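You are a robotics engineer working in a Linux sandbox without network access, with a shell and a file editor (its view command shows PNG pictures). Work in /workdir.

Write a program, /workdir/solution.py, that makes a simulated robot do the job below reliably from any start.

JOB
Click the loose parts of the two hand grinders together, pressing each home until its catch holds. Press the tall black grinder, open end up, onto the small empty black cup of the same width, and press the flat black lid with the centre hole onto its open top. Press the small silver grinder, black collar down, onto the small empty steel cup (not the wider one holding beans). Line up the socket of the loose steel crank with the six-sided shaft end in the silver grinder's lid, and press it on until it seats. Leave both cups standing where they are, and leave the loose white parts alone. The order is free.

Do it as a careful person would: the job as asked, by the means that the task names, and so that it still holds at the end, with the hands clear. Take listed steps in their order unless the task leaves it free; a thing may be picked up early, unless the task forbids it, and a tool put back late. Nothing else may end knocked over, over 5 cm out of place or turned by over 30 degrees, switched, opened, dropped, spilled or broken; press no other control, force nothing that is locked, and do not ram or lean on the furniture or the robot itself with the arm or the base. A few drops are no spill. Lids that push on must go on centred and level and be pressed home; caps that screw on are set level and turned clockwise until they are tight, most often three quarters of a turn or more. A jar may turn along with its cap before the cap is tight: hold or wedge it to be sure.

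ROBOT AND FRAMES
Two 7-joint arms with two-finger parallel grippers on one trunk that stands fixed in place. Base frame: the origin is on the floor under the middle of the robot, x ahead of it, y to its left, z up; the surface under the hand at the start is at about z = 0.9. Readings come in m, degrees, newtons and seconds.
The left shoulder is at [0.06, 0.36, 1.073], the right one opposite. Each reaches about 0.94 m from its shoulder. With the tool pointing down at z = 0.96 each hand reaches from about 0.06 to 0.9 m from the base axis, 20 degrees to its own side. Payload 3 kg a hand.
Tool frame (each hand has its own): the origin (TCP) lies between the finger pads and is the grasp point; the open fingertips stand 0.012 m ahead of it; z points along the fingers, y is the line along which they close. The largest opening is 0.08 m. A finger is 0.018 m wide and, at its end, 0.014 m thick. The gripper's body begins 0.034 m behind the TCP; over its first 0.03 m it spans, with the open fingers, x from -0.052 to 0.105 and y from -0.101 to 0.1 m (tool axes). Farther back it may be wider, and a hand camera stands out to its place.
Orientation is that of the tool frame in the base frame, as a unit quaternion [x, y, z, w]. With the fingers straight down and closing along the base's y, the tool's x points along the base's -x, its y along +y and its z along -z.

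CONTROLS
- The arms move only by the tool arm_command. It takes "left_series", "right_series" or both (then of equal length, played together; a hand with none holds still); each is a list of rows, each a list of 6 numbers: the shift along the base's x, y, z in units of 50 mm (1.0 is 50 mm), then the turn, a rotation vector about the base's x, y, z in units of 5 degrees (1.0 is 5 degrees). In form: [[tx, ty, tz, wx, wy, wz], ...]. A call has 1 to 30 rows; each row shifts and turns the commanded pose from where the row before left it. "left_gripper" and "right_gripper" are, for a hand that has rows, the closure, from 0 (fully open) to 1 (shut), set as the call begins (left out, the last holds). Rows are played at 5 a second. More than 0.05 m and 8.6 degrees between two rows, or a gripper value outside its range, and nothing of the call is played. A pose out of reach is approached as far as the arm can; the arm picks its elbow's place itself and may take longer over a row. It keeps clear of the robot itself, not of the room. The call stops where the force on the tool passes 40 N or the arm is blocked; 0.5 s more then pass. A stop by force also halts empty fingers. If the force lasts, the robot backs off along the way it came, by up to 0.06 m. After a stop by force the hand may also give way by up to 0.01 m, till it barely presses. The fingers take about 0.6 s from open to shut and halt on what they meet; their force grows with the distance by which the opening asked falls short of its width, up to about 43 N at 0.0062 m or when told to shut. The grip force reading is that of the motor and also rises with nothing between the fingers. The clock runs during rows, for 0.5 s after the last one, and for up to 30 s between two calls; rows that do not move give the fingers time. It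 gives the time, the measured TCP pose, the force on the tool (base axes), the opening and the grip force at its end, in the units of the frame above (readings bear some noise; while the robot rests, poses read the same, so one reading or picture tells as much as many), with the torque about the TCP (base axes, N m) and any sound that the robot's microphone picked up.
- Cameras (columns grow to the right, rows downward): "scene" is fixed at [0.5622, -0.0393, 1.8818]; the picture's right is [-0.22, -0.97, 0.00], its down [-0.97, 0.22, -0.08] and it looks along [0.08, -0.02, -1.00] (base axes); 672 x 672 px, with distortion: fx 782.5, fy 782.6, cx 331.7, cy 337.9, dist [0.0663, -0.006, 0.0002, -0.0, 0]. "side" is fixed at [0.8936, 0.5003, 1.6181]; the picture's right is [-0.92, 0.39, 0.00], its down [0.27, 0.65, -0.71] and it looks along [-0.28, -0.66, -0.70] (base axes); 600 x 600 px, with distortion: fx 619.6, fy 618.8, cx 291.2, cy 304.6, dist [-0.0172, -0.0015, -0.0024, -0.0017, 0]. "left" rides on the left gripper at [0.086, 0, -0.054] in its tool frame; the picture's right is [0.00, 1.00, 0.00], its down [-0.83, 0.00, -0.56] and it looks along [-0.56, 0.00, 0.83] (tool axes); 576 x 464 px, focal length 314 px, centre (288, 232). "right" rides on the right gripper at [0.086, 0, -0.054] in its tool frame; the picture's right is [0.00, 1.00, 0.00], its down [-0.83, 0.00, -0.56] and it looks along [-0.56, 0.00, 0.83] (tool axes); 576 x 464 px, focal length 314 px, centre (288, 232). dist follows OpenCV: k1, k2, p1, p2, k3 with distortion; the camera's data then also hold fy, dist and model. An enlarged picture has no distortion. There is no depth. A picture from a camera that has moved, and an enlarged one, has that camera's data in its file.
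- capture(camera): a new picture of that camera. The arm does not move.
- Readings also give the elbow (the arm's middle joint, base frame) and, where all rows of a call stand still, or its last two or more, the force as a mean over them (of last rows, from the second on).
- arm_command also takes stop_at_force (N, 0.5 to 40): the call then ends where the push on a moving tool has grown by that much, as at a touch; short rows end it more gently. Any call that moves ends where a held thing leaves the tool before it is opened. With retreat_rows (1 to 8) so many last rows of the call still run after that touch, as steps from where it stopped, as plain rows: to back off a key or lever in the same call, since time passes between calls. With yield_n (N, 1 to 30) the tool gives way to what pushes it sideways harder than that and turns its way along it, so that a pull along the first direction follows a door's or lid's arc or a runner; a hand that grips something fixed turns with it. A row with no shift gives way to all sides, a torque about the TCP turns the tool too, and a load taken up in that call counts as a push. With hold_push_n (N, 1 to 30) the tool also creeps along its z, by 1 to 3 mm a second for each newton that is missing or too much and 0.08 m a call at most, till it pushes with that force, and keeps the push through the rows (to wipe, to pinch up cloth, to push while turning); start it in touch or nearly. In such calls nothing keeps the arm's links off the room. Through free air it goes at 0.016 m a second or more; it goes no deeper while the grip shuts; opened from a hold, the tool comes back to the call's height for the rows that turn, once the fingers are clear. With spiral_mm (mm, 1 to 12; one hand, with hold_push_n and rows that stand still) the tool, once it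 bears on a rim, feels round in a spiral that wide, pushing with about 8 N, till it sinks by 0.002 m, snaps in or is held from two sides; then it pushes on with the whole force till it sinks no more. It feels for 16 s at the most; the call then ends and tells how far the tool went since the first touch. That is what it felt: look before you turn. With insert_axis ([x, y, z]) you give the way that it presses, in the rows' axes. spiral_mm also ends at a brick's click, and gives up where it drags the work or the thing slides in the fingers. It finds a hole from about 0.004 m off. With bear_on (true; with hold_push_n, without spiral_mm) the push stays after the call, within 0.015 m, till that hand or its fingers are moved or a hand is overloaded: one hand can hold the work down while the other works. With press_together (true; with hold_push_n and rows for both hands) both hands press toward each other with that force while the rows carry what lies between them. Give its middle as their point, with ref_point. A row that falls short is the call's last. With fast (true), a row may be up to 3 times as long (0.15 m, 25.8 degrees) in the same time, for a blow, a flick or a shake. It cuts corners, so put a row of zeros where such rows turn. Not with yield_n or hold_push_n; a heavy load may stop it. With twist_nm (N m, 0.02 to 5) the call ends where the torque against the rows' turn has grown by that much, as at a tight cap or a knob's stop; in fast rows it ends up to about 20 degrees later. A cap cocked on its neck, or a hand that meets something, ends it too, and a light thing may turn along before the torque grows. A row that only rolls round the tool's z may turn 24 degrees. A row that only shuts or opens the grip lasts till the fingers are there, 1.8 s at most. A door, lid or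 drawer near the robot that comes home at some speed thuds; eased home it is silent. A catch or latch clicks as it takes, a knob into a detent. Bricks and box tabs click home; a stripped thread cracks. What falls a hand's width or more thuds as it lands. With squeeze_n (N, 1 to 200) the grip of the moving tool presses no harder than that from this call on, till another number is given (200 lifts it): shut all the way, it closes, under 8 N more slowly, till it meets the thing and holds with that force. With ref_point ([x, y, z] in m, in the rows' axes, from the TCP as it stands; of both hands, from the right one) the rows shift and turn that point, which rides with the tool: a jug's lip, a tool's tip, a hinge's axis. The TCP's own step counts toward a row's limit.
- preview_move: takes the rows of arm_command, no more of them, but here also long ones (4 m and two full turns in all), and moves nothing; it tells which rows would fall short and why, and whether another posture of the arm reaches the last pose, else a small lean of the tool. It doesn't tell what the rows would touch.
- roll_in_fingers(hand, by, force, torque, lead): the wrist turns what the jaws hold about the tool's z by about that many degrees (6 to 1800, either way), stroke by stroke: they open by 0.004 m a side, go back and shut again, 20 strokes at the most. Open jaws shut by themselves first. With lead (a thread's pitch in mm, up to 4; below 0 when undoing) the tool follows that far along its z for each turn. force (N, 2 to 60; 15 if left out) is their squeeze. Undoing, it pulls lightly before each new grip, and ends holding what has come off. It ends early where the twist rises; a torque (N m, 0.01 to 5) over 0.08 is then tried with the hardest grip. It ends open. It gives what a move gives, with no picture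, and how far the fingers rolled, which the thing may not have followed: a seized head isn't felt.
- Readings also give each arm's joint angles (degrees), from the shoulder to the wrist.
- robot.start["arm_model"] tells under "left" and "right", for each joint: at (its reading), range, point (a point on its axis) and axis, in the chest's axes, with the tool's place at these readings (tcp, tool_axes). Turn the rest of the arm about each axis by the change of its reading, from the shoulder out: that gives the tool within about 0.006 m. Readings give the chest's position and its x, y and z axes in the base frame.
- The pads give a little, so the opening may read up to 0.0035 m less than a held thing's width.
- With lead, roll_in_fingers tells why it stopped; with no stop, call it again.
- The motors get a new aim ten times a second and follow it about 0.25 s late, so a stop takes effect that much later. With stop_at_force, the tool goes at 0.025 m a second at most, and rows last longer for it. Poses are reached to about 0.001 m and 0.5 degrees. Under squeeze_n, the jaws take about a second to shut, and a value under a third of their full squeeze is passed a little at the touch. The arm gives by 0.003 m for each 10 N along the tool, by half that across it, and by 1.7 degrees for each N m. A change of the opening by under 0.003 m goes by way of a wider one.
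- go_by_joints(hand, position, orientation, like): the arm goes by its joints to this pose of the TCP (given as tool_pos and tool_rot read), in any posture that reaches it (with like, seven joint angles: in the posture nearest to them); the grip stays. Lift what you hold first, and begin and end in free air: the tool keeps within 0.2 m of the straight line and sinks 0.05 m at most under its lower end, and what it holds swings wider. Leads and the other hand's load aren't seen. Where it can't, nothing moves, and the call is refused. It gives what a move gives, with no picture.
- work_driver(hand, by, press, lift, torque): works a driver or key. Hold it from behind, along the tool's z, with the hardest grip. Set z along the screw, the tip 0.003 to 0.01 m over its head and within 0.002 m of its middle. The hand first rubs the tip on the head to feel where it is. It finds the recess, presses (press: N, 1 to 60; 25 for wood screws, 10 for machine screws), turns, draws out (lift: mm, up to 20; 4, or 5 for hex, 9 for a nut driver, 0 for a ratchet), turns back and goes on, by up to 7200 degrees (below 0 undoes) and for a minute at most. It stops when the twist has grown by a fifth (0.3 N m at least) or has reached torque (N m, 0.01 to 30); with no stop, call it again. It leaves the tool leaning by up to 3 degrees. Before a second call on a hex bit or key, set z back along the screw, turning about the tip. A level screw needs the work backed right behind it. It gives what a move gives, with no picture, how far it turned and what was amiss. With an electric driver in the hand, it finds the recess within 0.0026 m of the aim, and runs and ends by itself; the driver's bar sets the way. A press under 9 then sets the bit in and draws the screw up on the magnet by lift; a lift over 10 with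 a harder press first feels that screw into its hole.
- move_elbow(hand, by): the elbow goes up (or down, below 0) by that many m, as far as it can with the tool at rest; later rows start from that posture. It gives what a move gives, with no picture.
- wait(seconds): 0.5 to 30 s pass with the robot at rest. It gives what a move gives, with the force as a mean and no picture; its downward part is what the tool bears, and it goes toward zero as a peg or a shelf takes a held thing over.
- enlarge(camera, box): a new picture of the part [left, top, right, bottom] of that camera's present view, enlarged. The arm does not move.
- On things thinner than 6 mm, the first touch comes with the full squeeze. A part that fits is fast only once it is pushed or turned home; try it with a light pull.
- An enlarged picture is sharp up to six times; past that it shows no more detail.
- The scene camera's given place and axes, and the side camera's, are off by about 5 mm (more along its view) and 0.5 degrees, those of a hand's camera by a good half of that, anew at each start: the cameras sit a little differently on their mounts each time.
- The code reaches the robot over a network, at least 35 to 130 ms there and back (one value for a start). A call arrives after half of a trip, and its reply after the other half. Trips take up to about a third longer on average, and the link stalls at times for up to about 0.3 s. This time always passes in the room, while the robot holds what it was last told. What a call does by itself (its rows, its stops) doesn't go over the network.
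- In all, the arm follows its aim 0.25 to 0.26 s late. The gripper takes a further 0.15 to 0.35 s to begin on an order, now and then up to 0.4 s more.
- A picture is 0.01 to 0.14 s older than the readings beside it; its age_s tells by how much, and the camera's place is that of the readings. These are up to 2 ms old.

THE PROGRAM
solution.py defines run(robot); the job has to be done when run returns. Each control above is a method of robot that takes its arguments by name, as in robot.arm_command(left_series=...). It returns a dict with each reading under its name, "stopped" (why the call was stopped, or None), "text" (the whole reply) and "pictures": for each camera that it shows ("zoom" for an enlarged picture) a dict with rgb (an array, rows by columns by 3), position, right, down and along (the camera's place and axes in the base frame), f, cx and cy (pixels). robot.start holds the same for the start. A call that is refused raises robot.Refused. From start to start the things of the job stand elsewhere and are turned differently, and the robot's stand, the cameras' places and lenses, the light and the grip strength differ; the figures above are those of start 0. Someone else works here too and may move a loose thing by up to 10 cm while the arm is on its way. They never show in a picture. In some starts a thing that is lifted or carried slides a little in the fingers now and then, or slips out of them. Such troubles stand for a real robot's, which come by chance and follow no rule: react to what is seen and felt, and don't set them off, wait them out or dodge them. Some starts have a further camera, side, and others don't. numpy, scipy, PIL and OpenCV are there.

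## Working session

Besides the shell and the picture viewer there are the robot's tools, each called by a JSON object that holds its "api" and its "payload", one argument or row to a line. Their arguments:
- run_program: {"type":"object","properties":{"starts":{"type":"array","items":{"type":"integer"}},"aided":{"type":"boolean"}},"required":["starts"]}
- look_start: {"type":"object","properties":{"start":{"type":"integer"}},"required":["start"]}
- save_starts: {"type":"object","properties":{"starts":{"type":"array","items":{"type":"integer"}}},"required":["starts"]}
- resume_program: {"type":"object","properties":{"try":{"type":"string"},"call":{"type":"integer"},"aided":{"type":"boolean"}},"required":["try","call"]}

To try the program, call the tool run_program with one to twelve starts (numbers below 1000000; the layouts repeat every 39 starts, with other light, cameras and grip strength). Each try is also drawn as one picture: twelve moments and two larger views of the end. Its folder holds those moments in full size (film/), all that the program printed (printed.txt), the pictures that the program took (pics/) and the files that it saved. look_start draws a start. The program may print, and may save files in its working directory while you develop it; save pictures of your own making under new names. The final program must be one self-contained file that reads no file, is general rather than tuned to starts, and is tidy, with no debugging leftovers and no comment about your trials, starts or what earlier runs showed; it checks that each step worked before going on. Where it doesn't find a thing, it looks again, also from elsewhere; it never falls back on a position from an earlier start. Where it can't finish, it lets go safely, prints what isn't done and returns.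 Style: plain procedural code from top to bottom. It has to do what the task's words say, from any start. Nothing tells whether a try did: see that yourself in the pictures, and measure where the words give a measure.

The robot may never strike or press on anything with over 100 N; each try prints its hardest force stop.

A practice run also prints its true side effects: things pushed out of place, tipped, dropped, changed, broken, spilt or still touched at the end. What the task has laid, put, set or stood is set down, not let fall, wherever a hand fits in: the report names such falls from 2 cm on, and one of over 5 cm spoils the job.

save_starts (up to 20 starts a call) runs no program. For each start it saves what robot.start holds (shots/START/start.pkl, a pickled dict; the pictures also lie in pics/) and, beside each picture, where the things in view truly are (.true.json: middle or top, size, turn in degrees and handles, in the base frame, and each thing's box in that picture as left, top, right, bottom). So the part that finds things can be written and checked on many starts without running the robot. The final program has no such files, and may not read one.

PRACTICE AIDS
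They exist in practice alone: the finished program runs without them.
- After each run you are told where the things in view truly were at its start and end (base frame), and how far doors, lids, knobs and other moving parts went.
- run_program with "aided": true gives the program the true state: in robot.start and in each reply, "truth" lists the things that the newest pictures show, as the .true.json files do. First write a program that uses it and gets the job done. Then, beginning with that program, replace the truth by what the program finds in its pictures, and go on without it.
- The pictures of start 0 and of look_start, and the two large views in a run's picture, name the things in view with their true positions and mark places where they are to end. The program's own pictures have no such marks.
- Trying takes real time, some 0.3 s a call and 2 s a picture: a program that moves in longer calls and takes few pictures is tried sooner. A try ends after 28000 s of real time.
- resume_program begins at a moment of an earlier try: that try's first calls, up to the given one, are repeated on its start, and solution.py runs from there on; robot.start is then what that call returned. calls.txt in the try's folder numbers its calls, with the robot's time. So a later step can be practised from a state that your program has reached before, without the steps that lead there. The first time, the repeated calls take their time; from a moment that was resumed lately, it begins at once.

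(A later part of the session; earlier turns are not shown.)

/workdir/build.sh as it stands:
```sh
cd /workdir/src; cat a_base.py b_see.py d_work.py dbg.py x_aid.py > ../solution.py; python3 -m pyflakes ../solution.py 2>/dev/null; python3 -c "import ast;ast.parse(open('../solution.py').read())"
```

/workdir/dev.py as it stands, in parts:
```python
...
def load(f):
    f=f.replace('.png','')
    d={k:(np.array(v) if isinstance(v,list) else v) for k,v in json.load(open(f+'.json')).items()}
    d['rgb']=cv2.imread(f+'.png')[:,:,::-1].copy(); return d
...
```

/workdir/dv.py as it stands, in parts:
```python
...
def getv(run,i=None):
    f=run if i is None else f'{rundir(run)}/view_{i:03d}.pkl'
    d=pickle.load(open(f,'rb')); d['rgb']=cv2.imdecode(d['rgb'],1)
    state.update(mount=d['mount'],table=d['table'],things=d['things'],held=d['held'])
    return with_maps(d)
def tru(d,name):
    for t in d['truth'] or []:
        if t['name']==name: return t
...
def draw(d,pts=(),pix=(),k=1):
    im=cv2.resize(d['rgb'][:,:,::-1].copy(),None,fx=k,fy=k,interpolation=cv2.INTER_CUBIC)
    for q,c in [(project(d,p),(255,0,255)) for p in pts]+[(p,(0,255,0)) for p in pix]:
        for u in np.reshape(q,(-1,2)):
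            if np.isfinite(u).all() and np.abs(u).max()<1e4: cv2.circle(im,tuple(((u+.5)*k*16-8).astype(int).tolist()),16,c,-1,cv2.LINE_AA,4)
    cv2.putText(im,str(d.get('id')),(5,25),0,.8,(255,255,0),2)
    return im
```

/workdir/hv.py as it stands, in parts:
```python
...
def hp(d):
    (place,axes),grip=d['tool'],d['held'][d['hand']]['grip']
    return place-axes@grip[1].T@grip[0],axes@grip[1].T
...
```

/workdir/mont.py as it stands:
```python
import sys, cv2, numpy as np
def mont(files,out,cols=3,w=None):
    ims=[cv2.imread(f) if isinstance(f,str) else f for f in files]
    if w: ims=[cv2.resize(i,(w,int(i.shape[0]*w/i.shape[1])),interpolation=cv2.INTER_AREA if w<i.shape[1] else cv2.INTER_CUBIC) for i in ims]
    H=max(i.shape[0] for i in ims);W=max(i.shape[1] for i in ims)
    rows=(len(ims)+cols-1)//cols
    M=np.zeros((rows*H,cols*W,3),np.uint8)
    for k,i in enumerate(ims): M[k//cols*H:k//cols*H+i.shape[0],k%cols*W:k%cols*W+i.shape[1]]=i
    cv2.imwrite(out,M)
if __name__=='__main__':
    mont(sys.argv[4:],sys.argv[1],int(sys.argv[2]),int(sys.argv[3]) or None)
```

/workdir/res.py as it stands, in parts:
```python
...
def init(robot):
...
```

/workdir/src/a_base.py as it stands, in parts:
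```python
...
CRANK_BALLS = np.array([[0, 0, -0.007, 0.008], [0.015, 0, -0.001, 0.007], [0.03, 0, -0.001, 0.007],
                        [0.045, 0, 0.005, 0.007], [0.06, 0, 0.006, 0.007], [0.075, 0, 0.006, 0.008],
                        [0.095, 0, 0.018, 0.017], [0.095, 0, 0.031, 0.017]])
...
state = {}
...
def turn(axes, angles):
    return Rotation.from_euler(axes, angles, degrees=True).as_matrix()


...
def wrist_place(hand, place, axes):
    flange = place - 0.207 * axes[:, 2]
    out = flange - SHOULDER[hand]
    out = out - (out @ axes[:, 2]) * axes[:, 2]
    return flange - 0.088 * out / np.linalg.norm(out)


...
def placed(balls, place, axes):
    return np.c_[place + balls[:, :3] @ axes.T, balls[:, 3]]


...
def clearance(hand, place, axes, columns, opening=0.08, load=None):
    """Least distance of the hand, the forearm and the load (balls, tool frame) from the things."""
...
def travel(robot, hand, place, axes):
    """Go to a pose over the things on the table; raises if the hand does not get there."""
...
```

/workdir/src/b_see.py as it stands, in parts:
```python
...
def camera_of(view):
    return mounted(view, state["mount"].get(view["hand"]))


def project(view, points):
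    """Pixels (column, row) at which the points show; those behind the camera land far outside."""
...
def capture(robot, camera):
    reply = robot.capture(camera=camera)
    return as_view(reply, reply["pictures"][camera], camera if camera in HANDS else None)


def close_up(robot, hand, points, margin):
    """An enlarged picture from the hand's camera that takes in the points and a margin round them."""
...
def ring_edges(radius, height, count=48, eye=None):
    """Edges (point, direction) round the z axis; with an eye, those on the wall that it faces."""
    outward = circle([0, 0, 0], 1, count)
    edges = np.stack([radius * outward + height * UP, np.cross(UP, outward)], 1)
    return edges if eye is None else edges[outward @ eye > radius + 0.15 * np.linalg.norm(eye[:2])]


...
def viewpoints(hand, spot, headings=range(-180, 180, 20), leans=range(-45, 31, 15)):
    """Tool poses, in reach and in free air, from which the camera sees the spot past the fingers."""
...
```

```bash
cd /workdir && grep '^X' runs/015_start14/printed.txt | sed 's/  */ /g; s/\[ /[/g'
```

```text
X push4 3 went [0.3 -0.4 -4.8] [-0.03 -0. 0.11] 1.4 [-0.3, 0.4, -2.0] []
X push4 3 went [0.6 -0.3 -5. ] [-0.03 -0. 0.11] 1.3 [0.3, 0.2, -1.8] []
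X push4 3 went [0.4 0. -5.3] [-0.03 -0. 0.11] 1.4 [0.7, 0.3, -0.8] []
X push4 3 went [0.3 -0.3 -5.3] [-0.03 -0. 0.11] 1.4 [-0.9, 0.4, -1.5] []
X push4 3 went [-0.3 -0.2 -5.2] [0. 0. 0.] 1.3 [0.7, -0.2, -1.6] []
X push4 3 went [-0.5 0. -5.2] [-0.03 -0. 0.11] 1.4 [0.3, -0.2, -0.8] []
X push4 3 went [0.6 0. -5.1] [0. 0. 0.] 1.4 [0.1, 0.7, -1.2] []
X push8 3 went [-0.1 0.2 -10.5] [-0.03 -0. 0.11] 2.2 [-0.3, 0.6, -1.9] []
X push8 3 went [-0.4 0.5 -10.5] [0. 0. 0.] 2.2 [-0.8, 1.1, -0.9] []
X push8 3 went [-0.1 0.1 -10.9] [0. 0. 0.] 2.1 [-0.4, 0.1, -1.3] []
X push8 3 went [-0.1 -1. -11.6] [0. 0. 0.] 2.2 [-0.2, -0.8, -1.4] []
X push8 3 went [-0.1 0. -10.2] [0. 0. 0.] 2.2 [0.1, 0.2, -1.7] []
X push8 3 went [-0.1 0.1 -10.5] [0. 0. 0.] 2.1 [0.1, 0.6, -1.3] []
X push8 3 went [0.3 0. -10.4] [0. 0. 0.] 2.2 [0.1, 0.2, -1.3] []
X push8 5 went [0.4 -0.6 -18.1] [0. 0. 0.] 2.2 [0.3, 0.6, -0.8] []
X push8 5 went [0.2 0.7 -17.1] [-0.03 -0. 0.11] 2.1 [-0.2, 0.5, -0.7] []
X push8 5 went [-0.6 0.1 -16.7] [-0.03 -0. 0.11] 2.2 [-0.5, 0.4, -1.2] []
X push8 5 went [0.3 -0.2 -17.9] [0. 0. 0.] 2.2 [0.8, -1.4, -1.7] []
X push8 5 went [-0.1 -0.1 -18.1] [-0.14 -0.01 0.07] 2.1 [-0.8, -0.1, -2.2] []
X push8 5 went [0.2 0.1 -17.9] [-0.11 -0.01 -0.03] 2.2 [-0.3, 0.3, -1.7] []
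X push8 5 went [0.4 0. -18. ] [-0.12 0.1 -0.03] 2.2 [-0.1, 0.5, -1.7] []
```

```bash
cd /workdir && awk '/ERR the crank cannot/{f=1} f' runs/010_start14/printed.txt | sed 's/ T [-0-9. ]* g / g /' | grep -v '^   rim' | cut -c1-330 | head -36; tail -3 runs/010_start14/calls.txt; ls runs/010_start14 | grep -v view_ ; ls runs/010_start14/film
```

```text
ERR the crank cannot be brought to its seat in this grip
402.4 r 0.3795 -0.3599 1.2495 [ 0.  -0.2  0.1] F 0.6 0.1 0.0 g 0.0328 e [-0.5  0.1 -0.5]   
404.7 l 0.38 0.3594 1.2508 [-0.1 -0.   0.2] F -1.4 -0.5 0.6 g 0.08 e [ 0.  -0.6  0.9] {'left_gripper': 0.0}  
406.6 l 0.5007 0.3615 1.2704 [-14.9  -0.1   0.1] F -0.7 -0.4 0.3 g 0.08 e [0.7 1.5 0.4]   
408.7 l 0.3791 0.3587 1.2492 [-0.2  0.1  0.1] F -0.6 0.7 0.1 g 0.08 e [-0.9 -1.3 -0.8]   
410.9 r 0.3793 -0.3599 1.2497 [ 0.  -0.3  0.1] F -1.1 0.3 0.0 g 0.0799 e [-0.7  0.1 -0.3] {'right_gripper': 0.0}  
412.9 r 0.5016 -0.3593 1.2688 [15.1 -0.1  0.1] F -0.4 -0.4 0.6 g 0.0799 e [ 1.6  0.7 -1.2]   
414.9 r 0.3801 -0.3585 1.247 [0.1 0.2 0.3] F -0.1 -0.4 0.1 g 0.0799 e [ 0.1  1.5 -3. ]   
416.3 r 0.3804 -0.3603 1.2511 [ 0.1 -0.3 -0.2] F -0.3 0.3 0.3 g 0.0799 e [ 0.4 -0.3  1.1]   
SURVEY {'black cup': ([0.585, -0.051, 0.952], 0), 'steel cup': ([0.915, -0.173, 0.952], 0), 'black grinder': ([0.585, -0.051, 1.052], 0), 'lid': ([0.585, -0.051, 1.06], 0), 'silver grinder': ([0.915, -0.173, 1.036], None), 'crank': ([0.776, -0.141, 0.918], None)}
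PLAN crank right 40 90 90 None
417.7 r 0.3804 -0.3603 1.2511 [ 0.1 -0.3 -0.2] F -0.5 0.2 -0.5 g 0.0799 e [ 0.4 -0.3  1.1] {'right_gripper': 0.0}  
423.3 r 0.8933 -0.1622 1.0891 [152.4  -0.1  44.9] F -0.6 0.9 0.3 g 0.0799 e [ 0.8 -1.1  2.9]   
424.6 r 0.8924 -0.1614 1.0861 [152.4  -0.1  44.9] F -0.3 0.8 0.8 g 0.0799 e [-0.1 -0.3 -0.1]   
430.7 r 0.865 -0.1828 1.1581 [ 12.4  -0.2 -29.9] F -0.7 -0.3 -1.5 g 0.0799 e [ 0.6  0.9 -2. ]   
   top silver grinder [ 914.74 -172.69 1036.09   23.14] 0.114
   shaft -18.0 0.67 [102.0]
436.9 r 0.7822 -0.1369 1.0259 [161.6  -1.2  38.4] F 0.4 0.8 -0.1 g 0.0799 e [0. 0. 0.]  stopped in row 26 (right hand): the arm was blocked (forearm on something outside); the commanded pose is now the measured one ['the right forearm leant on something, up to 37 N', 'stops so far: 1']
438.0 r 0.7827 -0.136 1.0305 [163.8  -2.1  39.5] F 0.3 -0.4 0.2 g 0.0799 e [0. 0. 0.]  stopped in row 3 (right hand): the arm was blocked (forearm on something outside); the commanded pose is now the measured one ['the right forearm leant on something, up to 54 N', 'hardest press of base, trunk or arm so far: 52 N', 'stops so fa
ERR the right hand did not reach its place (stopped in row 3 (right hand): the arm was blocked (forearm on something outside); the commanded pose is now the measured one)
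443.8 r 0.3799 -0.3581 1.2476 [0.1 0.2 0.3] F -0.4 -0.6 -0.7 g 0.0799 e [-0.1  1.9 -2.5]   ['the right forearm leant on something, up to 6 N', 'hardest press of base, trunk or arm so far: 52 N', 'stops so far: 2']
445.2 r 0.3798 -0.3612 1.2507 [-0.5  0.2 -0.2] F -0.9 -0.3 0.7 g 0.0799 e [-0.2 -1.2  0.6]   ['hardest press of base, trunk or arm so far: 52 N', 'stops so far: 2']
446.8 l 0.3794 0.3586 1.2493 [-0.2  0.1  0.1] F 0.5 0.8 -0.2 g 0.08 e [-0.6 -1.4 -0.7] {'left_gripper': 0.0}  ['hardest press of base, trunk or arm so far: 52 N', 'stops so far: 2']
448.7 l 0.4979 0.358 1.2702 [-15.2  -0.1   0.2] F 0.6 0.1 -0.5 g 0.08 e [-2.1 -2.   0.2]   ['hardest press of base, trunk or arm so far: 52 N', 'stops so far: 2']
450.8 l 0.3757 0.3585 1.2495 [-0.2  0.2  0. ] F -1.0 0.6 0.3 g 0.08 e [-4.3 -1.5 -0.6]   ['hardest press of base, trunk or arm so far: 52 N', 'stops so far: 2']
452.2 l 0.3817 0.3599 1.2505 [-0.2  0.2  0. ] F 0.3 0.7 1.1 g 0.08 e [ 1.7 -0.1  0.4]   ['hardest press of base, trunk or arm so far: 52 N', 'stops so far: 2']
453.5 r 0.3798 -0.3612 1.2508 [-0.5  0.2 -0.2] F 0.4 -0.1 0.0 g 0.0799 e [-0.2 -1.2  0.7] {'right_gripper': 0.0}  ['hardest press of base, trunk or arm so far: 52 N', 'stops so far: 2']
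455.5 r 0.4979 -0.3606 1.2691 [14.9  0.   0. ] F -0.4 0.7 -0.6 g 0.0799 e [-2.1 -0.6 -0.9]   ['hardest press of base, trunk or arm so far: 52 N', 'stops so far: 2']
457.6 r 0.3804 -0.3614 1.2508 [-0.1  0.  -0.1] F -0.8 -0.1 -0.8 g 0.0799 e [ 0.4 -1.4  0.7]   ['hardest press of base, trunk or arm so far: 52 N', 'stops so far: 2']
SURVEY {'black cup': ([0.585, -0.052, 0.952], 0), 'steel cup': ([0.915, -0.173, 0.952], 0), 'black grinder': ([0.585, -0.052, 1.052], 0), 'lid': ([0.585, -0.052, 1.06], 0), 'silver grinder': ([0.915, -0.173, 1.036], None), 'crank': ([0.776, -0.141, 0.918], None)}
PLAN crank right 40 90 90 None
459.0 r 0.3807 -0.3613 1.2508 [-0.1  0.  -0.1] F 0.5 0.8 -0.1 g 0.0799 e [ 0.7 -1.3  0.7] {'right_gripper': 0.0}  ['hardest press of base, trunk or arm so far: 52 N', 'stops so far: 2']
464.6 r 0.8956 -0.1607 1.0851 [152.   -0.2  44.9] F -0.2 0.1 -0.8 g 0.0799 e [ 3.   0.4 -1.2]   ['hardest press of base, trunk or arm so far: 52 N', 'stops so far: 2']
466.0 r 0.8913 -0.1613 1.0872 [152.5  -0.2  44.8] F 0.4 -0.4 0.2 g 0.0799 e [-1.3 -0.2  0.9]   ['hardest press of base, trunk or arm so far: 52 N', 'stops so far: 2']
472.0 r 0.8611 -0.1862 1.1613 [ 12.4   0.  -29.8] F -0.4 0.7 0.4 g 0.0799 e [-3.4 -2.5  1.1]   ['hardest press of base, trunk or arm so far: 52 N', 'stops so far: 2']
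473.4 r 0.8649 -0.1829 1.1595 [ 12.4  -0.2 -30.3] F -0.6 0.2 -0.4 g 0.0799 e [ 0.4  0.8 -0.7]   ['hardest press of base, trunk or arm so far: 52 N', 'stops so far: 2']
363 611.8 s arm_command
364 613.2 s arm_command
365 613.2 s capture
calls.txt
film
film.png
pics
printed.txt
solution.py
00_0s.png
01_36s.png
02_63s.png
03_98s.png
04_123s.png
05_175s.png
06_217s.png
07_309s.png
08_383s.png
09_518s.png
10_573s.png
11_613s.png
```

View /workdir/runs/010_start14/film.png

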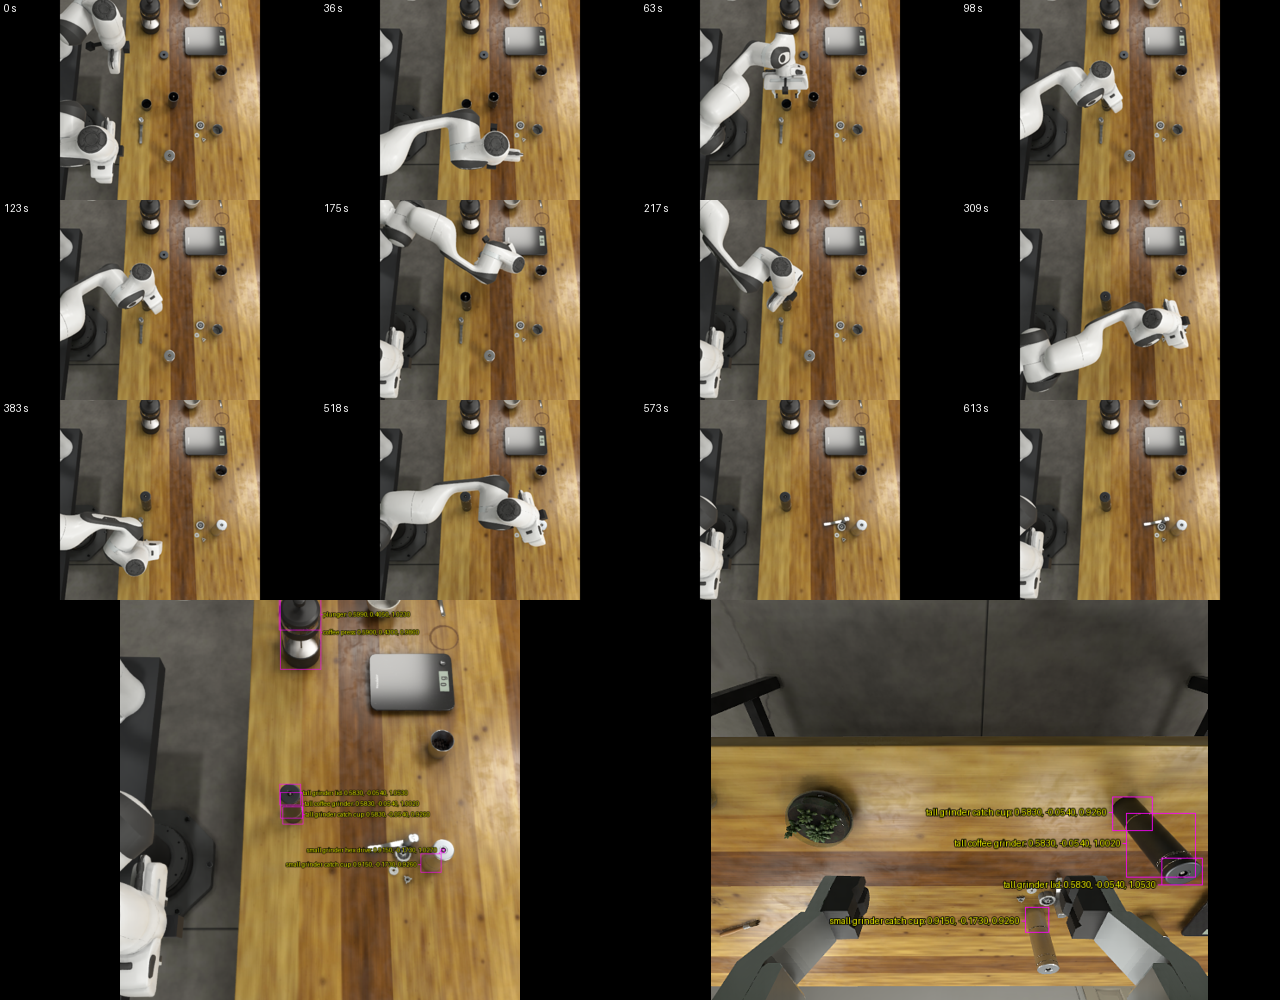

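```bash
cd /workdir && awk '$2>429 && $2<439' runs/010_start14/calls.txt; python3 - <<'EOF'
import pickle
s=pickle.load(open('/workdir/shots/0/start.pkl','rb'))
print(s.keys()); 
import pprint; pprint.pprint(s['arm_model']['right'],width=200)
print(s['right_joint angles'])
EOF
cat > solution.py <<'EOF'
def run(robot):
    s=robot.start
    print({k:v for k,v in s.items() if k.startswith('right') })
    robot.capture(camera='scene')
    try: robot.capture(camera='side')
    except Exception as e: print(e)
    robot.capture(camera='left')
    print(' '*3000)
EOF
```

```text
273 430.7 s arm_command
274 430.8 s enlarge
275 436.9 s arm_command
276 438.0 s arm_command
dict_keys(['stopped', 'text', 'time_s', 'left_tool_pos', 'left_tool_rot', 'left_contact_force', 'left_torque', 'left_finger_gap', 'left_gripper_force', 'left_joint angles', 'left_elbow', 'right_tool_pos', 'right_tool_rot', 'right_contact_force', 'right_torque', 'right_finger_gap', 'right_gripper_force', 'right_joint angles', 'right_elbow', 'chest position', 'chest axes', 'pictures', 'arm_model'])
{'at': [6.7, -5.99, 3.98, 97.81, 0.42, 88.17, 10.65],
 'axis': [[0.0, 0.0, 1.0], [-0.1167, 0.9932, 0.0], [-0.1037, -0.0122, 0.9945], [-0.185, 0.9827, -0.0072], [0.9823, 0.1847, -0.0319], [-0.1848, 0.9828, 0.0], [0.0, 0.0, -1.0]],
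 'point': [[0.06, -0.36, 0.0], [0.06, -0.36, 0.0], [0.0272, -0.3639, 0.3143], [0.1079, -0.3486, 0.3229], [0.4875, -0.2766, 0.3931], [0.4875, -0.2766, 0.3931], [0.574, -0.2604, 0.2861]],
 'range': [[-164.0, 164.0], [-99.0, 99.0], [-164.0, 164.0], [6.0, 174.0], [-164.0, 164.0], [-33.0, 179.0], [-209.0, 119.0]],
 'slides': [False, False, False, False, False, False, False],
 'tcp': [0.574, -0.2604, 0.1861],
 'tool_axes': [[-1.0, 0.0, 0.0], [0.0, 1.0, 0.0], [0.0, 0.0, -1.0]]}
[6.7, -6.0, 4.0, 97.8, 0.4, 88.2, 10.6]
```

{"api": "resume_program", "payload": {
  "try": "010_start14",
  "call": 275,
  "aided": false
}}

```text
start 14: the program ran to its end; ended at 437 s after 3 calls; force stops 0; side effects: tall grinder lid is still touched; picture: runs/016_start14/film.png
truly, at the start (base frame, m): tall grinder catch cup middle [0.585, -0.051, 0.926], turned -86.0 degrees; tall coffee grinder middle [0.71, -0.04, 0.973], turned 90.0 degrees; small grinder catch cup middle [0.915, -0.173, 0.926], turned 168.0 degrees; small grinder hex drive middle [0.69, -0.3, 0.998], turned 90.0 degrees; small grinder lid middle [0.69, -0.3, 1.0], turned 90.0 degrees; small coffee grinder middle [0.69, -0.3, 0.961], turned 90.0 degrees; small grinder crank handle middle [0.56, -0.181, 0.902], turned 90.0 degrees; small grinder crank knob middle [0.56, -0.13, 0.923], turned to -0.0 degrees (shut 0.0, open 360.0); tall grinder shaft middle [0.71, -0.04, 0.957], turned to -0.0 degrees (shut 0.0, open 360.0); plunger middle [0.599, 0.405, 1.023], turned 110.0 degrees; tall grinder lid middle [0.67, 0.23, 0.906], turned 90.0 degrees; glass succulent planter middle [0.59, -0.61, 0.942], turned 90.0 degrees; coffee press middle [0.59, 0.43, 0.986], turned 110.0 degrees
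truly, at the end (base frame, m): tall grinder catch cup middle [0.584, -0.052, 0.927], turned -87.0 degrees; tall coffee grinder middle [0.58, -0.053, 1.003], turned 102.0 degrees; small grinder catch cup middle [0.915, -0.173, 0.926], turned 168.0 degrees; small grinder hex drive middle [0.915, -0.173, 1.027], turned 102.0 degrees; small grinder crank handle middle [0.817, -0.133, 0.902], turned 12.0 degrees; small grinder crank knob middle [0.867, -0.122, 0.923], turned to -31.6 degrees (shut 0.0, open 360.0); small grinder ring burr middle [0.848, -0.154, 0.907], turned -31.0 degrees; small grinder cone burr middle [0.848, -0.153, 0.908], turned 100.0 degrees; small grinder lid middle [0.915, -0.173, 1.03], turned 102.0 degrees; small grinder click washer middle [0.825, -0.192, 0.902], turned 105.0 degrees; small coffee grinder middle [0.915, -0.173, 0.99], turned 102.0 degrees; small grinder adjustment nut middle [0.855, -0.212, 0.903], turned 130.0 degrees; tall grinder lid middle [0.578, -0.054, 1.054], turned 66.0 degrees; plunger middle [0.599, 0.405, 1.023], turned 110.0 degrees; steel dosing cup middle [0.95, 0.12, 0.93], turned 90.0 degrees; coffee press middle [0.59, 0.43, 0.986], turned 110.0 degrees
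truly, parts that move: small grinder crank knob turns from 0 (shut) to 360 (open) degrees: -0 at the start, -31.6 to -0 on the way, -31.6 at the end; tall grinder shaft turns from 0 (shut) to 360 (open) degrees: -0 at the start, -0 to -0 on the way, -0 at the end
```

```bash
cd /workdir && cat runs/016_start14/printed.txt | cut -c1-900; ls runs/016_start14/pics runs/016_start14/film
```

```text
{'right_tool_pos': [0.7823, -0.1369, 1.0259], 'right_tool_rot': [0.932, -0.154, 0.325, 0.043], 'right_contact_force': [1.4, 0.9, 0.6], 'right_torque': [0.0, -0.03, -0.01], 'right_finger_gap': 0.08, 'right_gripper_force': 0.0, 'right_joint angles': [-115.4, -40.8, 126.8, 98.9, 13.9, 24.2, -144.6], 'right_elbow': [0.2244, -0.1689, 1.2783], "right joints allow a turn about the tool's z of": [290.0, -90.0]}
                                                                                                                                                                                                                                                                                                                                                                                                                                                                                                                                                                                                                                                                                                                                                                                                                                                                                                                                    
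runs/016_start14/film:
00_283s.png
01_299s.png
02_315s.png
03_332s.png
04_350s.png
05_370s.png
06_370s.png
07_391s.png
08_413s.png
09_437s.png
10_437s.png
11_437s.png

runs/016_start14/pics:
322_scene.json
322_scene.png
323_side.json
323_side.png
324_left.json
324_left.png
```

```bash
cd /workdir && python3 - <<'EOF'
from dv import *
s=pickle.load(open('/workdir/shots/14/start.pkl','rb')); m=s['arm_model']['right']
q=np.array([-115.4, -40.8, 126.8, 98.9, 13.9, 24.2, -144.6])
P=np.array(m['point']+[m['tcp']]); A=np.array(m['axis'])
for j in range(7):
    R=Rotation.from_rotvec(A[j]*(q[j]-m['at'][j]),degrees=True).as_matrix()
    P[j+1:]=(P[j+1:]-P[j])@R.T+P[j]; A[j+1:]=A[j+1:]@R.T
P+=s['chest position']; print(P); print(A)
p=np.array([0.7823,-0.1369,1.0259]); ax=Rotation.from_quat([0.932, -0.154, 0.325, 0.043]).as_matrix()
print(wrist_place('right',p,ax))
state['table']=0.9
print(clearance('right',p,ax,np.array([[0.585,-0.051,0.0235,1.064]])))
a=cv2.imread('runs/016_start14/pics/322_scene.png');b=cv2.imread('runs/016_start14/pics/323_side.png')
cv2.imwrite('v/m1.png',np.hstack([cv2.resize(a,(600,600)),cv2.resize(b,(600,600))]))
EOF
```

```text
[[ 0.0599 -0.3599  1.0729]
 [ 0.0599 -0.3599  1.0729]
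 [ 0.1485 -0.1734  1.3121]
 [ 0.2243 -0.1679  1.2798]
 [ 0.5904 -0.129   1.1431]
 [ 0.5904 -0.129   1.1431]
 [ 0.7231 -0.1185  1.1046]
 [ 0.7824 -0.1366  1.0261]]
[[ 0.      0.      1.    ]
 [ 0.9033 -0.429   0.    ]
 [ 0.2802  0.5902  0.757 ]
 [-0.2811  0.8045 -0.5232]
 [ 0.8634 -0.026  -0.5039]
 [-0.1722  0.9235 -0.3427]
 [ 0.5932 -0.1806 -0.7846]]
[ 0.5936 -0.1416  1.1482]
0.037948038947359264
```

View /workdir/v/m1.png

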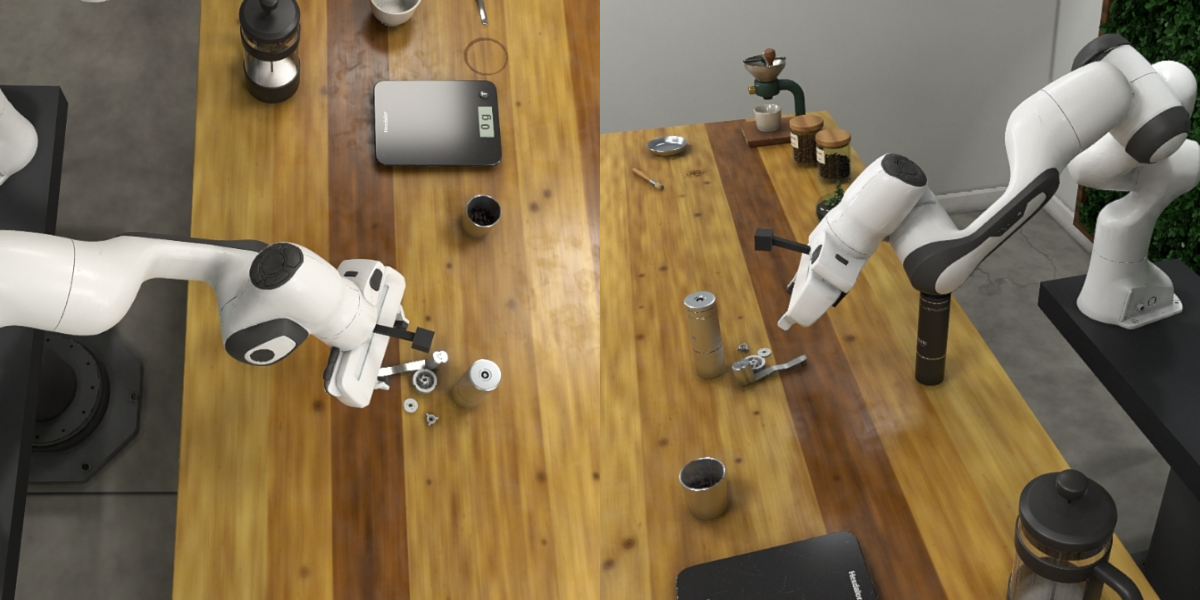

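```bash
cd /workdir && cat hv.py; python3 hv.py 010_start14:54 010_start14:55 009_start0:30 010_start11:24 010_start2:46 010_start14:46
```

```text
from dv import *
def hp(d):
    (place,axes),grip=d['tool'],d['held'][d['hand']]['grip']
    return place-axes@grip[1].T@grip[0],axes@grip[1].T
if __name__=='__main__':
  ims=[]
  for a in sys.argv[1:]:
    r,i=a.split(':'); d=getv(r,int(i)); P,A=hp(d); name=d['held'][d['hand']]['name']
    eye=(camera_of(d)[0]-P)@A
    ims.append(draw(d,[P+part_edges(name,eye)[:,0]@A.T],k=1))
  mont(ims,'v/m1.png',3,600)
```

View /workdir/v/m1.png

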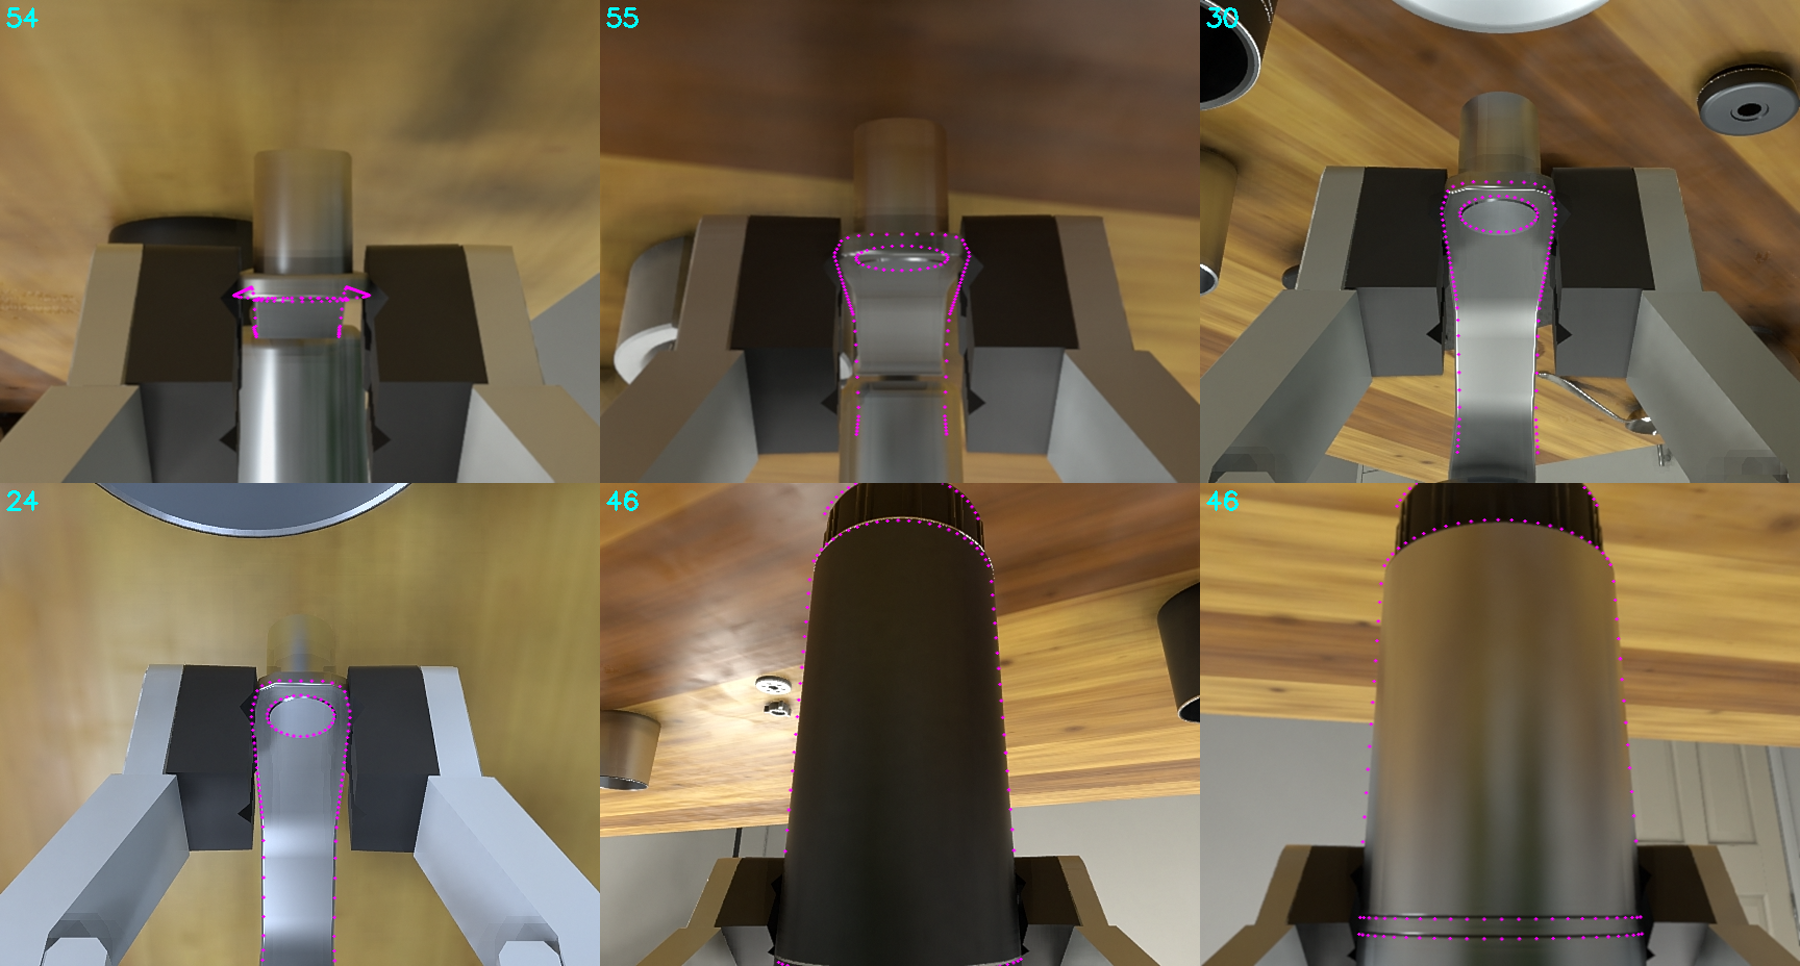

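```bash
cd /workdir && python3 - <<'EOF'
from dv import *
import json
for t in json.load(open(glob.glob('shots/0/pics/*scene.true.json')[0])) if False else []: pass
d=getv('010_start14',54)
for t in d['truth']: 
    if 'crank' in t['name']: print(t)
ims=[]
for run,i in (('010_start14',51),('010_start14',52),('010_start11',14),('010_start11',15),('009_start0',26),('009_start0',27)):
    d=getv(run,i); th=d['things']['crank']; eye=(camera_of(d)[0]-th['place'])@th['axes']; print(run,i,eye)
fs=sorted(glob.glob('runs/00[3-7]*/view_*.pkl')); print(len(fs))
for f in fs:
    d=pickle.load(open(f,'rb'))
    if not d.get('hand'): continue
    t=[t for t in d.get('truth') or [] if t['name']=='small grinder crank handle']
    if not t: continue
    t=t[0]; A=turn('ZY',[t['yaw'],t['tilt']]); P=np.array(t['centre'])+A@[-0.049,0,0.0035]
    state['mount']=d['mount']; eye=(camera_of(d)[0]-P)@A
    if abs(eye[1])>eye[2]*0.7 and np.linalg.norm(eye)<0.3: print(f,eye,round(d['f']))
EOF
```

```text
{'name': 'small grinder crank handle', 'centre': [0.559, -0.181, 0.931], 'size': [0.111, 0.017, 0.022], 'yaw': 90.0, 'tilt': 11, 'foot_top_z': [0.909, 0.953]}
{'name': 'small grinder crank knob', 'centre': [0.559, -0.13, 0.952], 'handles': [[0.559, -0.129, 0.953]], 'moves': 'turns', 'axis': [0.0, 0.2, 0.98], 'pivot': [0.559, -0.133, 0.933], 'now': -0.0, 'shut_open': [0.0, 360.0]}
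010_start14 51 [-0.0082  0.0037  0.1531]
010_start14 52 [-0.0816 -0.0102  0.121 ]
010_start11 14 [-0.0205 -0.0028  0.1607]
010_start11 15 [-0.0951 -0.01    0.1184]
009_start0 26 [-0.0085  0.0026  0.1439]
009_start0 27 [-0.075  -0.0049  0.1132]
68
runs/007_start0/view_064.pkl [-0.1772 -0.1131  0.0625] 314
runs/007_start0/view_065.pkl [-0.1684 -0.1063  0.0612] 314
```

```bash
cd /workdir && cat > t8.py <<'EOF'
from dv import *
from hv import hp
ims=[]
for run,i in (('007_start0',64),('010_start14',52),('010_start11',15),('010_start14',54),('010_start11',27),('009_start0',28)):
    d=getv(run,i)
    if run.startswith('007'):
        t=tru(d,'small grinder crank handle'); A=turn('ZY',[t['yaw'],11.4]); P=np.array(t['centre'])+A@[-0.049,0,0.0035]
    elif 'crank' in d['things']:
        th=getv(run,i+1)['things']['crank'] if i!=28 else d['things']['crank']; d=getv(run,i); P,A=th['place'],th['axes']
    else: P,A=hp(d)
    E=np.vstack([ring_edges(0.0135,z,40)[:,0]+[0.095,0,0] for z in (0.010,0.044)]+[ring_edges(0.005,z,20)[:,0] for z in (-0.0145,-0.0028)])
    im=draw(d,[P+E@A.T],k=1 if i!=64 else 4)
    if i==64:
        c=(project(d,P+A@[0.05,0,0.01])*4).astype(int); im=im[max(0,c[1]-240):c[1]+240,max(0,c[0]-300):c[0]+300]
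    ims.append(im)
mont(ims,'v/m1.png',3,600)
EOF
python3 t8.py
```

```text
(no output)
```

View /workdir/v/m1.png

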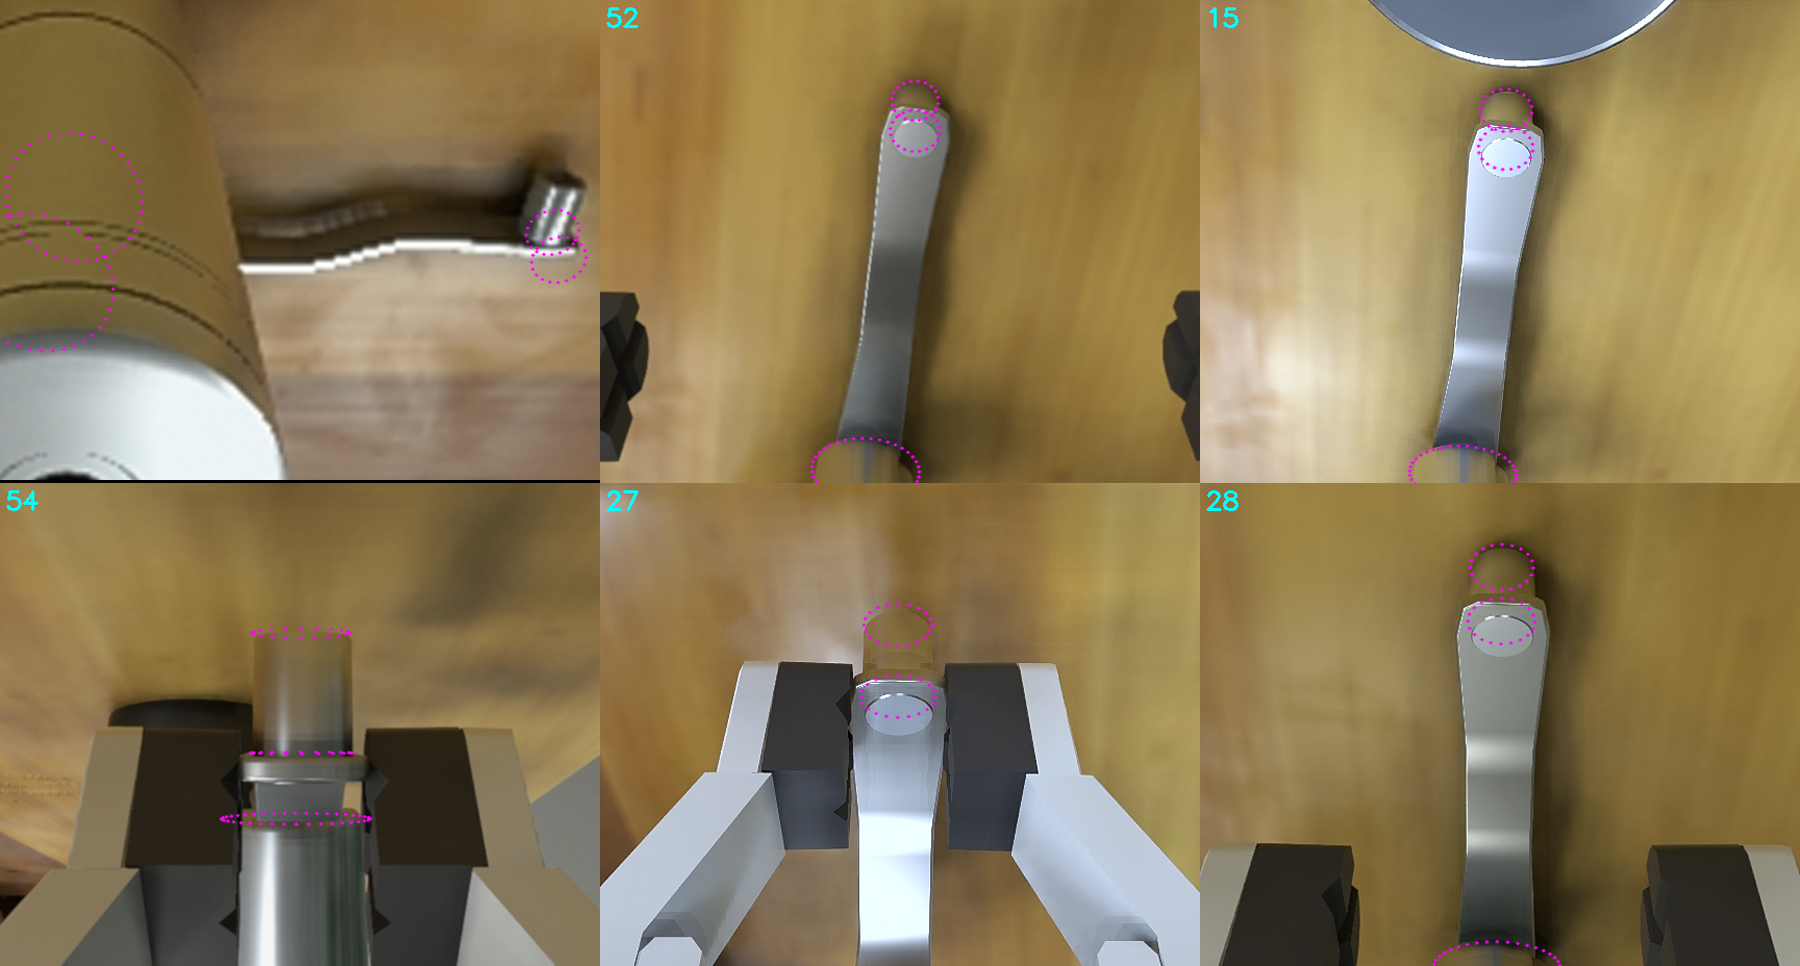

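```bash
cd /workdir && cat > src/x_t3.py <<'EOF'
def run(robot):
    init(robot)
    hand='right'; th=state['things']['crank']; print(th)
    state['clutter']=np.zeros((0,4))
    spot=th['place']+th['axes']@[0.07,0,0.015]
    found=viewpoints(hand,spot)
    f=sorted(found,key=lambda o:-abs(o['sight']@th['axes'][:,1])+o['distance'])
    g=sorted(found,key=lambda o:-(o['sight']@th['axes'][:,0])+o['distance'])
    for o in (f[0],f[3],g[0]):
        travel(robot,hand,*o['pose'])
        close_up(robot,hand,placed(CRANK_BALLS,th['place'],th['axes'])[:,:3],0.025)
        close_up(robot,hand,placed(CRANK_BALLS[6:],th['place'],th['axes'])[:,:3],0.03)
    print(' '*3000)
EOF
python3 res.py 009_start0 28 src/x_t3.py
```

```text
resume 009_start0 call ['79', '129.2', 's', 'arm_command']
```

{"api": "resume_program", "payload": {
  "try": "009_start0",
  "call": 79,
  "aided": true
}}

```text
start 0: the program ran to its end; ended at 140 s after 11 calls; force stops 0; side effects: none; picture: runs/017_start0/film.png
truly, at the start (base frame, m): tall grinder catch cup middle [0.684, 0.136, 0.926], turned -163.0 degrees; tall coffee grinder middle [0.81, -0.04, 0.973], turned 90.0 degrees; small grinder catch cup middle [0.723, -0.033, 0.926], turned 100.0 degrees; small grinder hex drive middle [0.79, -0.3, 0.998], turned 90.0 degrees; plunger middle [0.699, 0.405, 1.023], turned 110.0 degrees; coffee press middle [0.69, 0.43, 0.986], turned 110.0 degrees; tall grinder lid middle [0.77, 0.23, 0.906], turned 90.0 degrees; small grinder lid middle [0.79, -0.3, 1.0], turned 90.0 degrees; small grinder crank handle middle [0.66, -0.181, 0.902], turned 90.0 degrees; small grinder crank knob middle [0.66, -0.13, 0.923], turned to -0.0 degrees (shut 0.0, open 360.0); small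 coffee grinder middle [0.79, -0.3, 0.961], turned 90.0 degrees; tall grinder shaft middle [0.81, -0.04, 0.957], turned to -0.0 degrees (shut 0.0, open 360.0); tall grinder ring burr middle [0.81, -0.04, 0.918], turned 90.0 degrees; kitchen scale middle [0.99, 0.31, 0.909], turned 90.0 degrees
truly, at the end (base frame, m): tall grinder catch cup middle [0.684, 0.136, 0.926], turned -163.0 degrees; tall coffee grinder middle [0.81, -0.04, 0.973], turned 90.0 degrees; small grinder catch cup middle [0.723, -0.033, 0.926], turned 100.0 degrees; small grinder hex drive middle [0.723, -0.033, 1.027], turned 114.0 degrees; small grinder crank handle middle [0.66, -0.181, 0.902], turned 90.0 degrees; small grinder crank knob middle [0.66, -0.13, 0.923], turned to -0.0 degrees (shut 0.0, open 360.0); small coffee grinder middle [0.723, -0.033, 0.99], turned 114.0 degrees; small grinder lid middle [0.723, -0.033, 1.03], turned 114.0 degrees; tall grinder shaft middle [0.81, -0.04, 0.957], turned to -0.0 degrees (shut 0.0, open 360.0); tall grinder ring burr middle [0.81, -0.04, 0.918], turned 90.0 degrees; small grinder click washer middle [0.925, -0.192, 0.902], turned 105.0 degrees; small grinder ring burr middle [0.943, -0.146, 0.907], turned -12.0 degrees; small grinder cone burr middle [0.943, -0.146, 0.908], turned 110.0 degrees; small grinder adjustment nut middle [0.955, -0.212, 0.903], turned 130.0 degrees; plunger middle [0.699, 0.405, 1.023], turned 110.0 degrees; coffee press middle [0.69, 0.43, 0.986], turned 110.0 degrees
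truly, parts that move: small grinder crank knob turns from 0 (shut) to 360 (open) degrees: -0 at the start, -0 to -0 on the way, -0 at the end; tall grinder shaft turns from 0 (shut) to 360 (open) degrees: -0 at the start, -0 to -0 on the way, -0 at the end
```

```bash
cd /workdir && cat > t8.py <<'EOF'
from dv import *
ims=[]
K=[(0.0105,0.0085),(0.0135,0.044)]
for i in range(101,107):
    d=getv('017_start0',i); th=d['things']['crank']; P,A=th['place'],th['axes']
    print(i,(camera_of(d)[0]-P)@A)
    E=np.vstack([ring_edges(r,z,24)[:,0]+[0.095,0,0] for r,z in K]+[ring_edges(0.005,z,20)[:,0] for z in (-0.0145,-0.0028)])
    ims.append(draw(d,[P+E@A.T],k=1))
mont(ims,'v/m1.png',3,600)
EOF
python3 t8.py
```

```text
101 [0.0521 0.1256 0.1239]
102 [0.0521 0.1256 0.1239]
103 [0.0456 0.1843 0.162 ]
104 [0.0456 0.1843 0.162 ]
105 [-0.0739 -0.018   0.0984]
106 [-0.0739 -0.018   0.0984]
```

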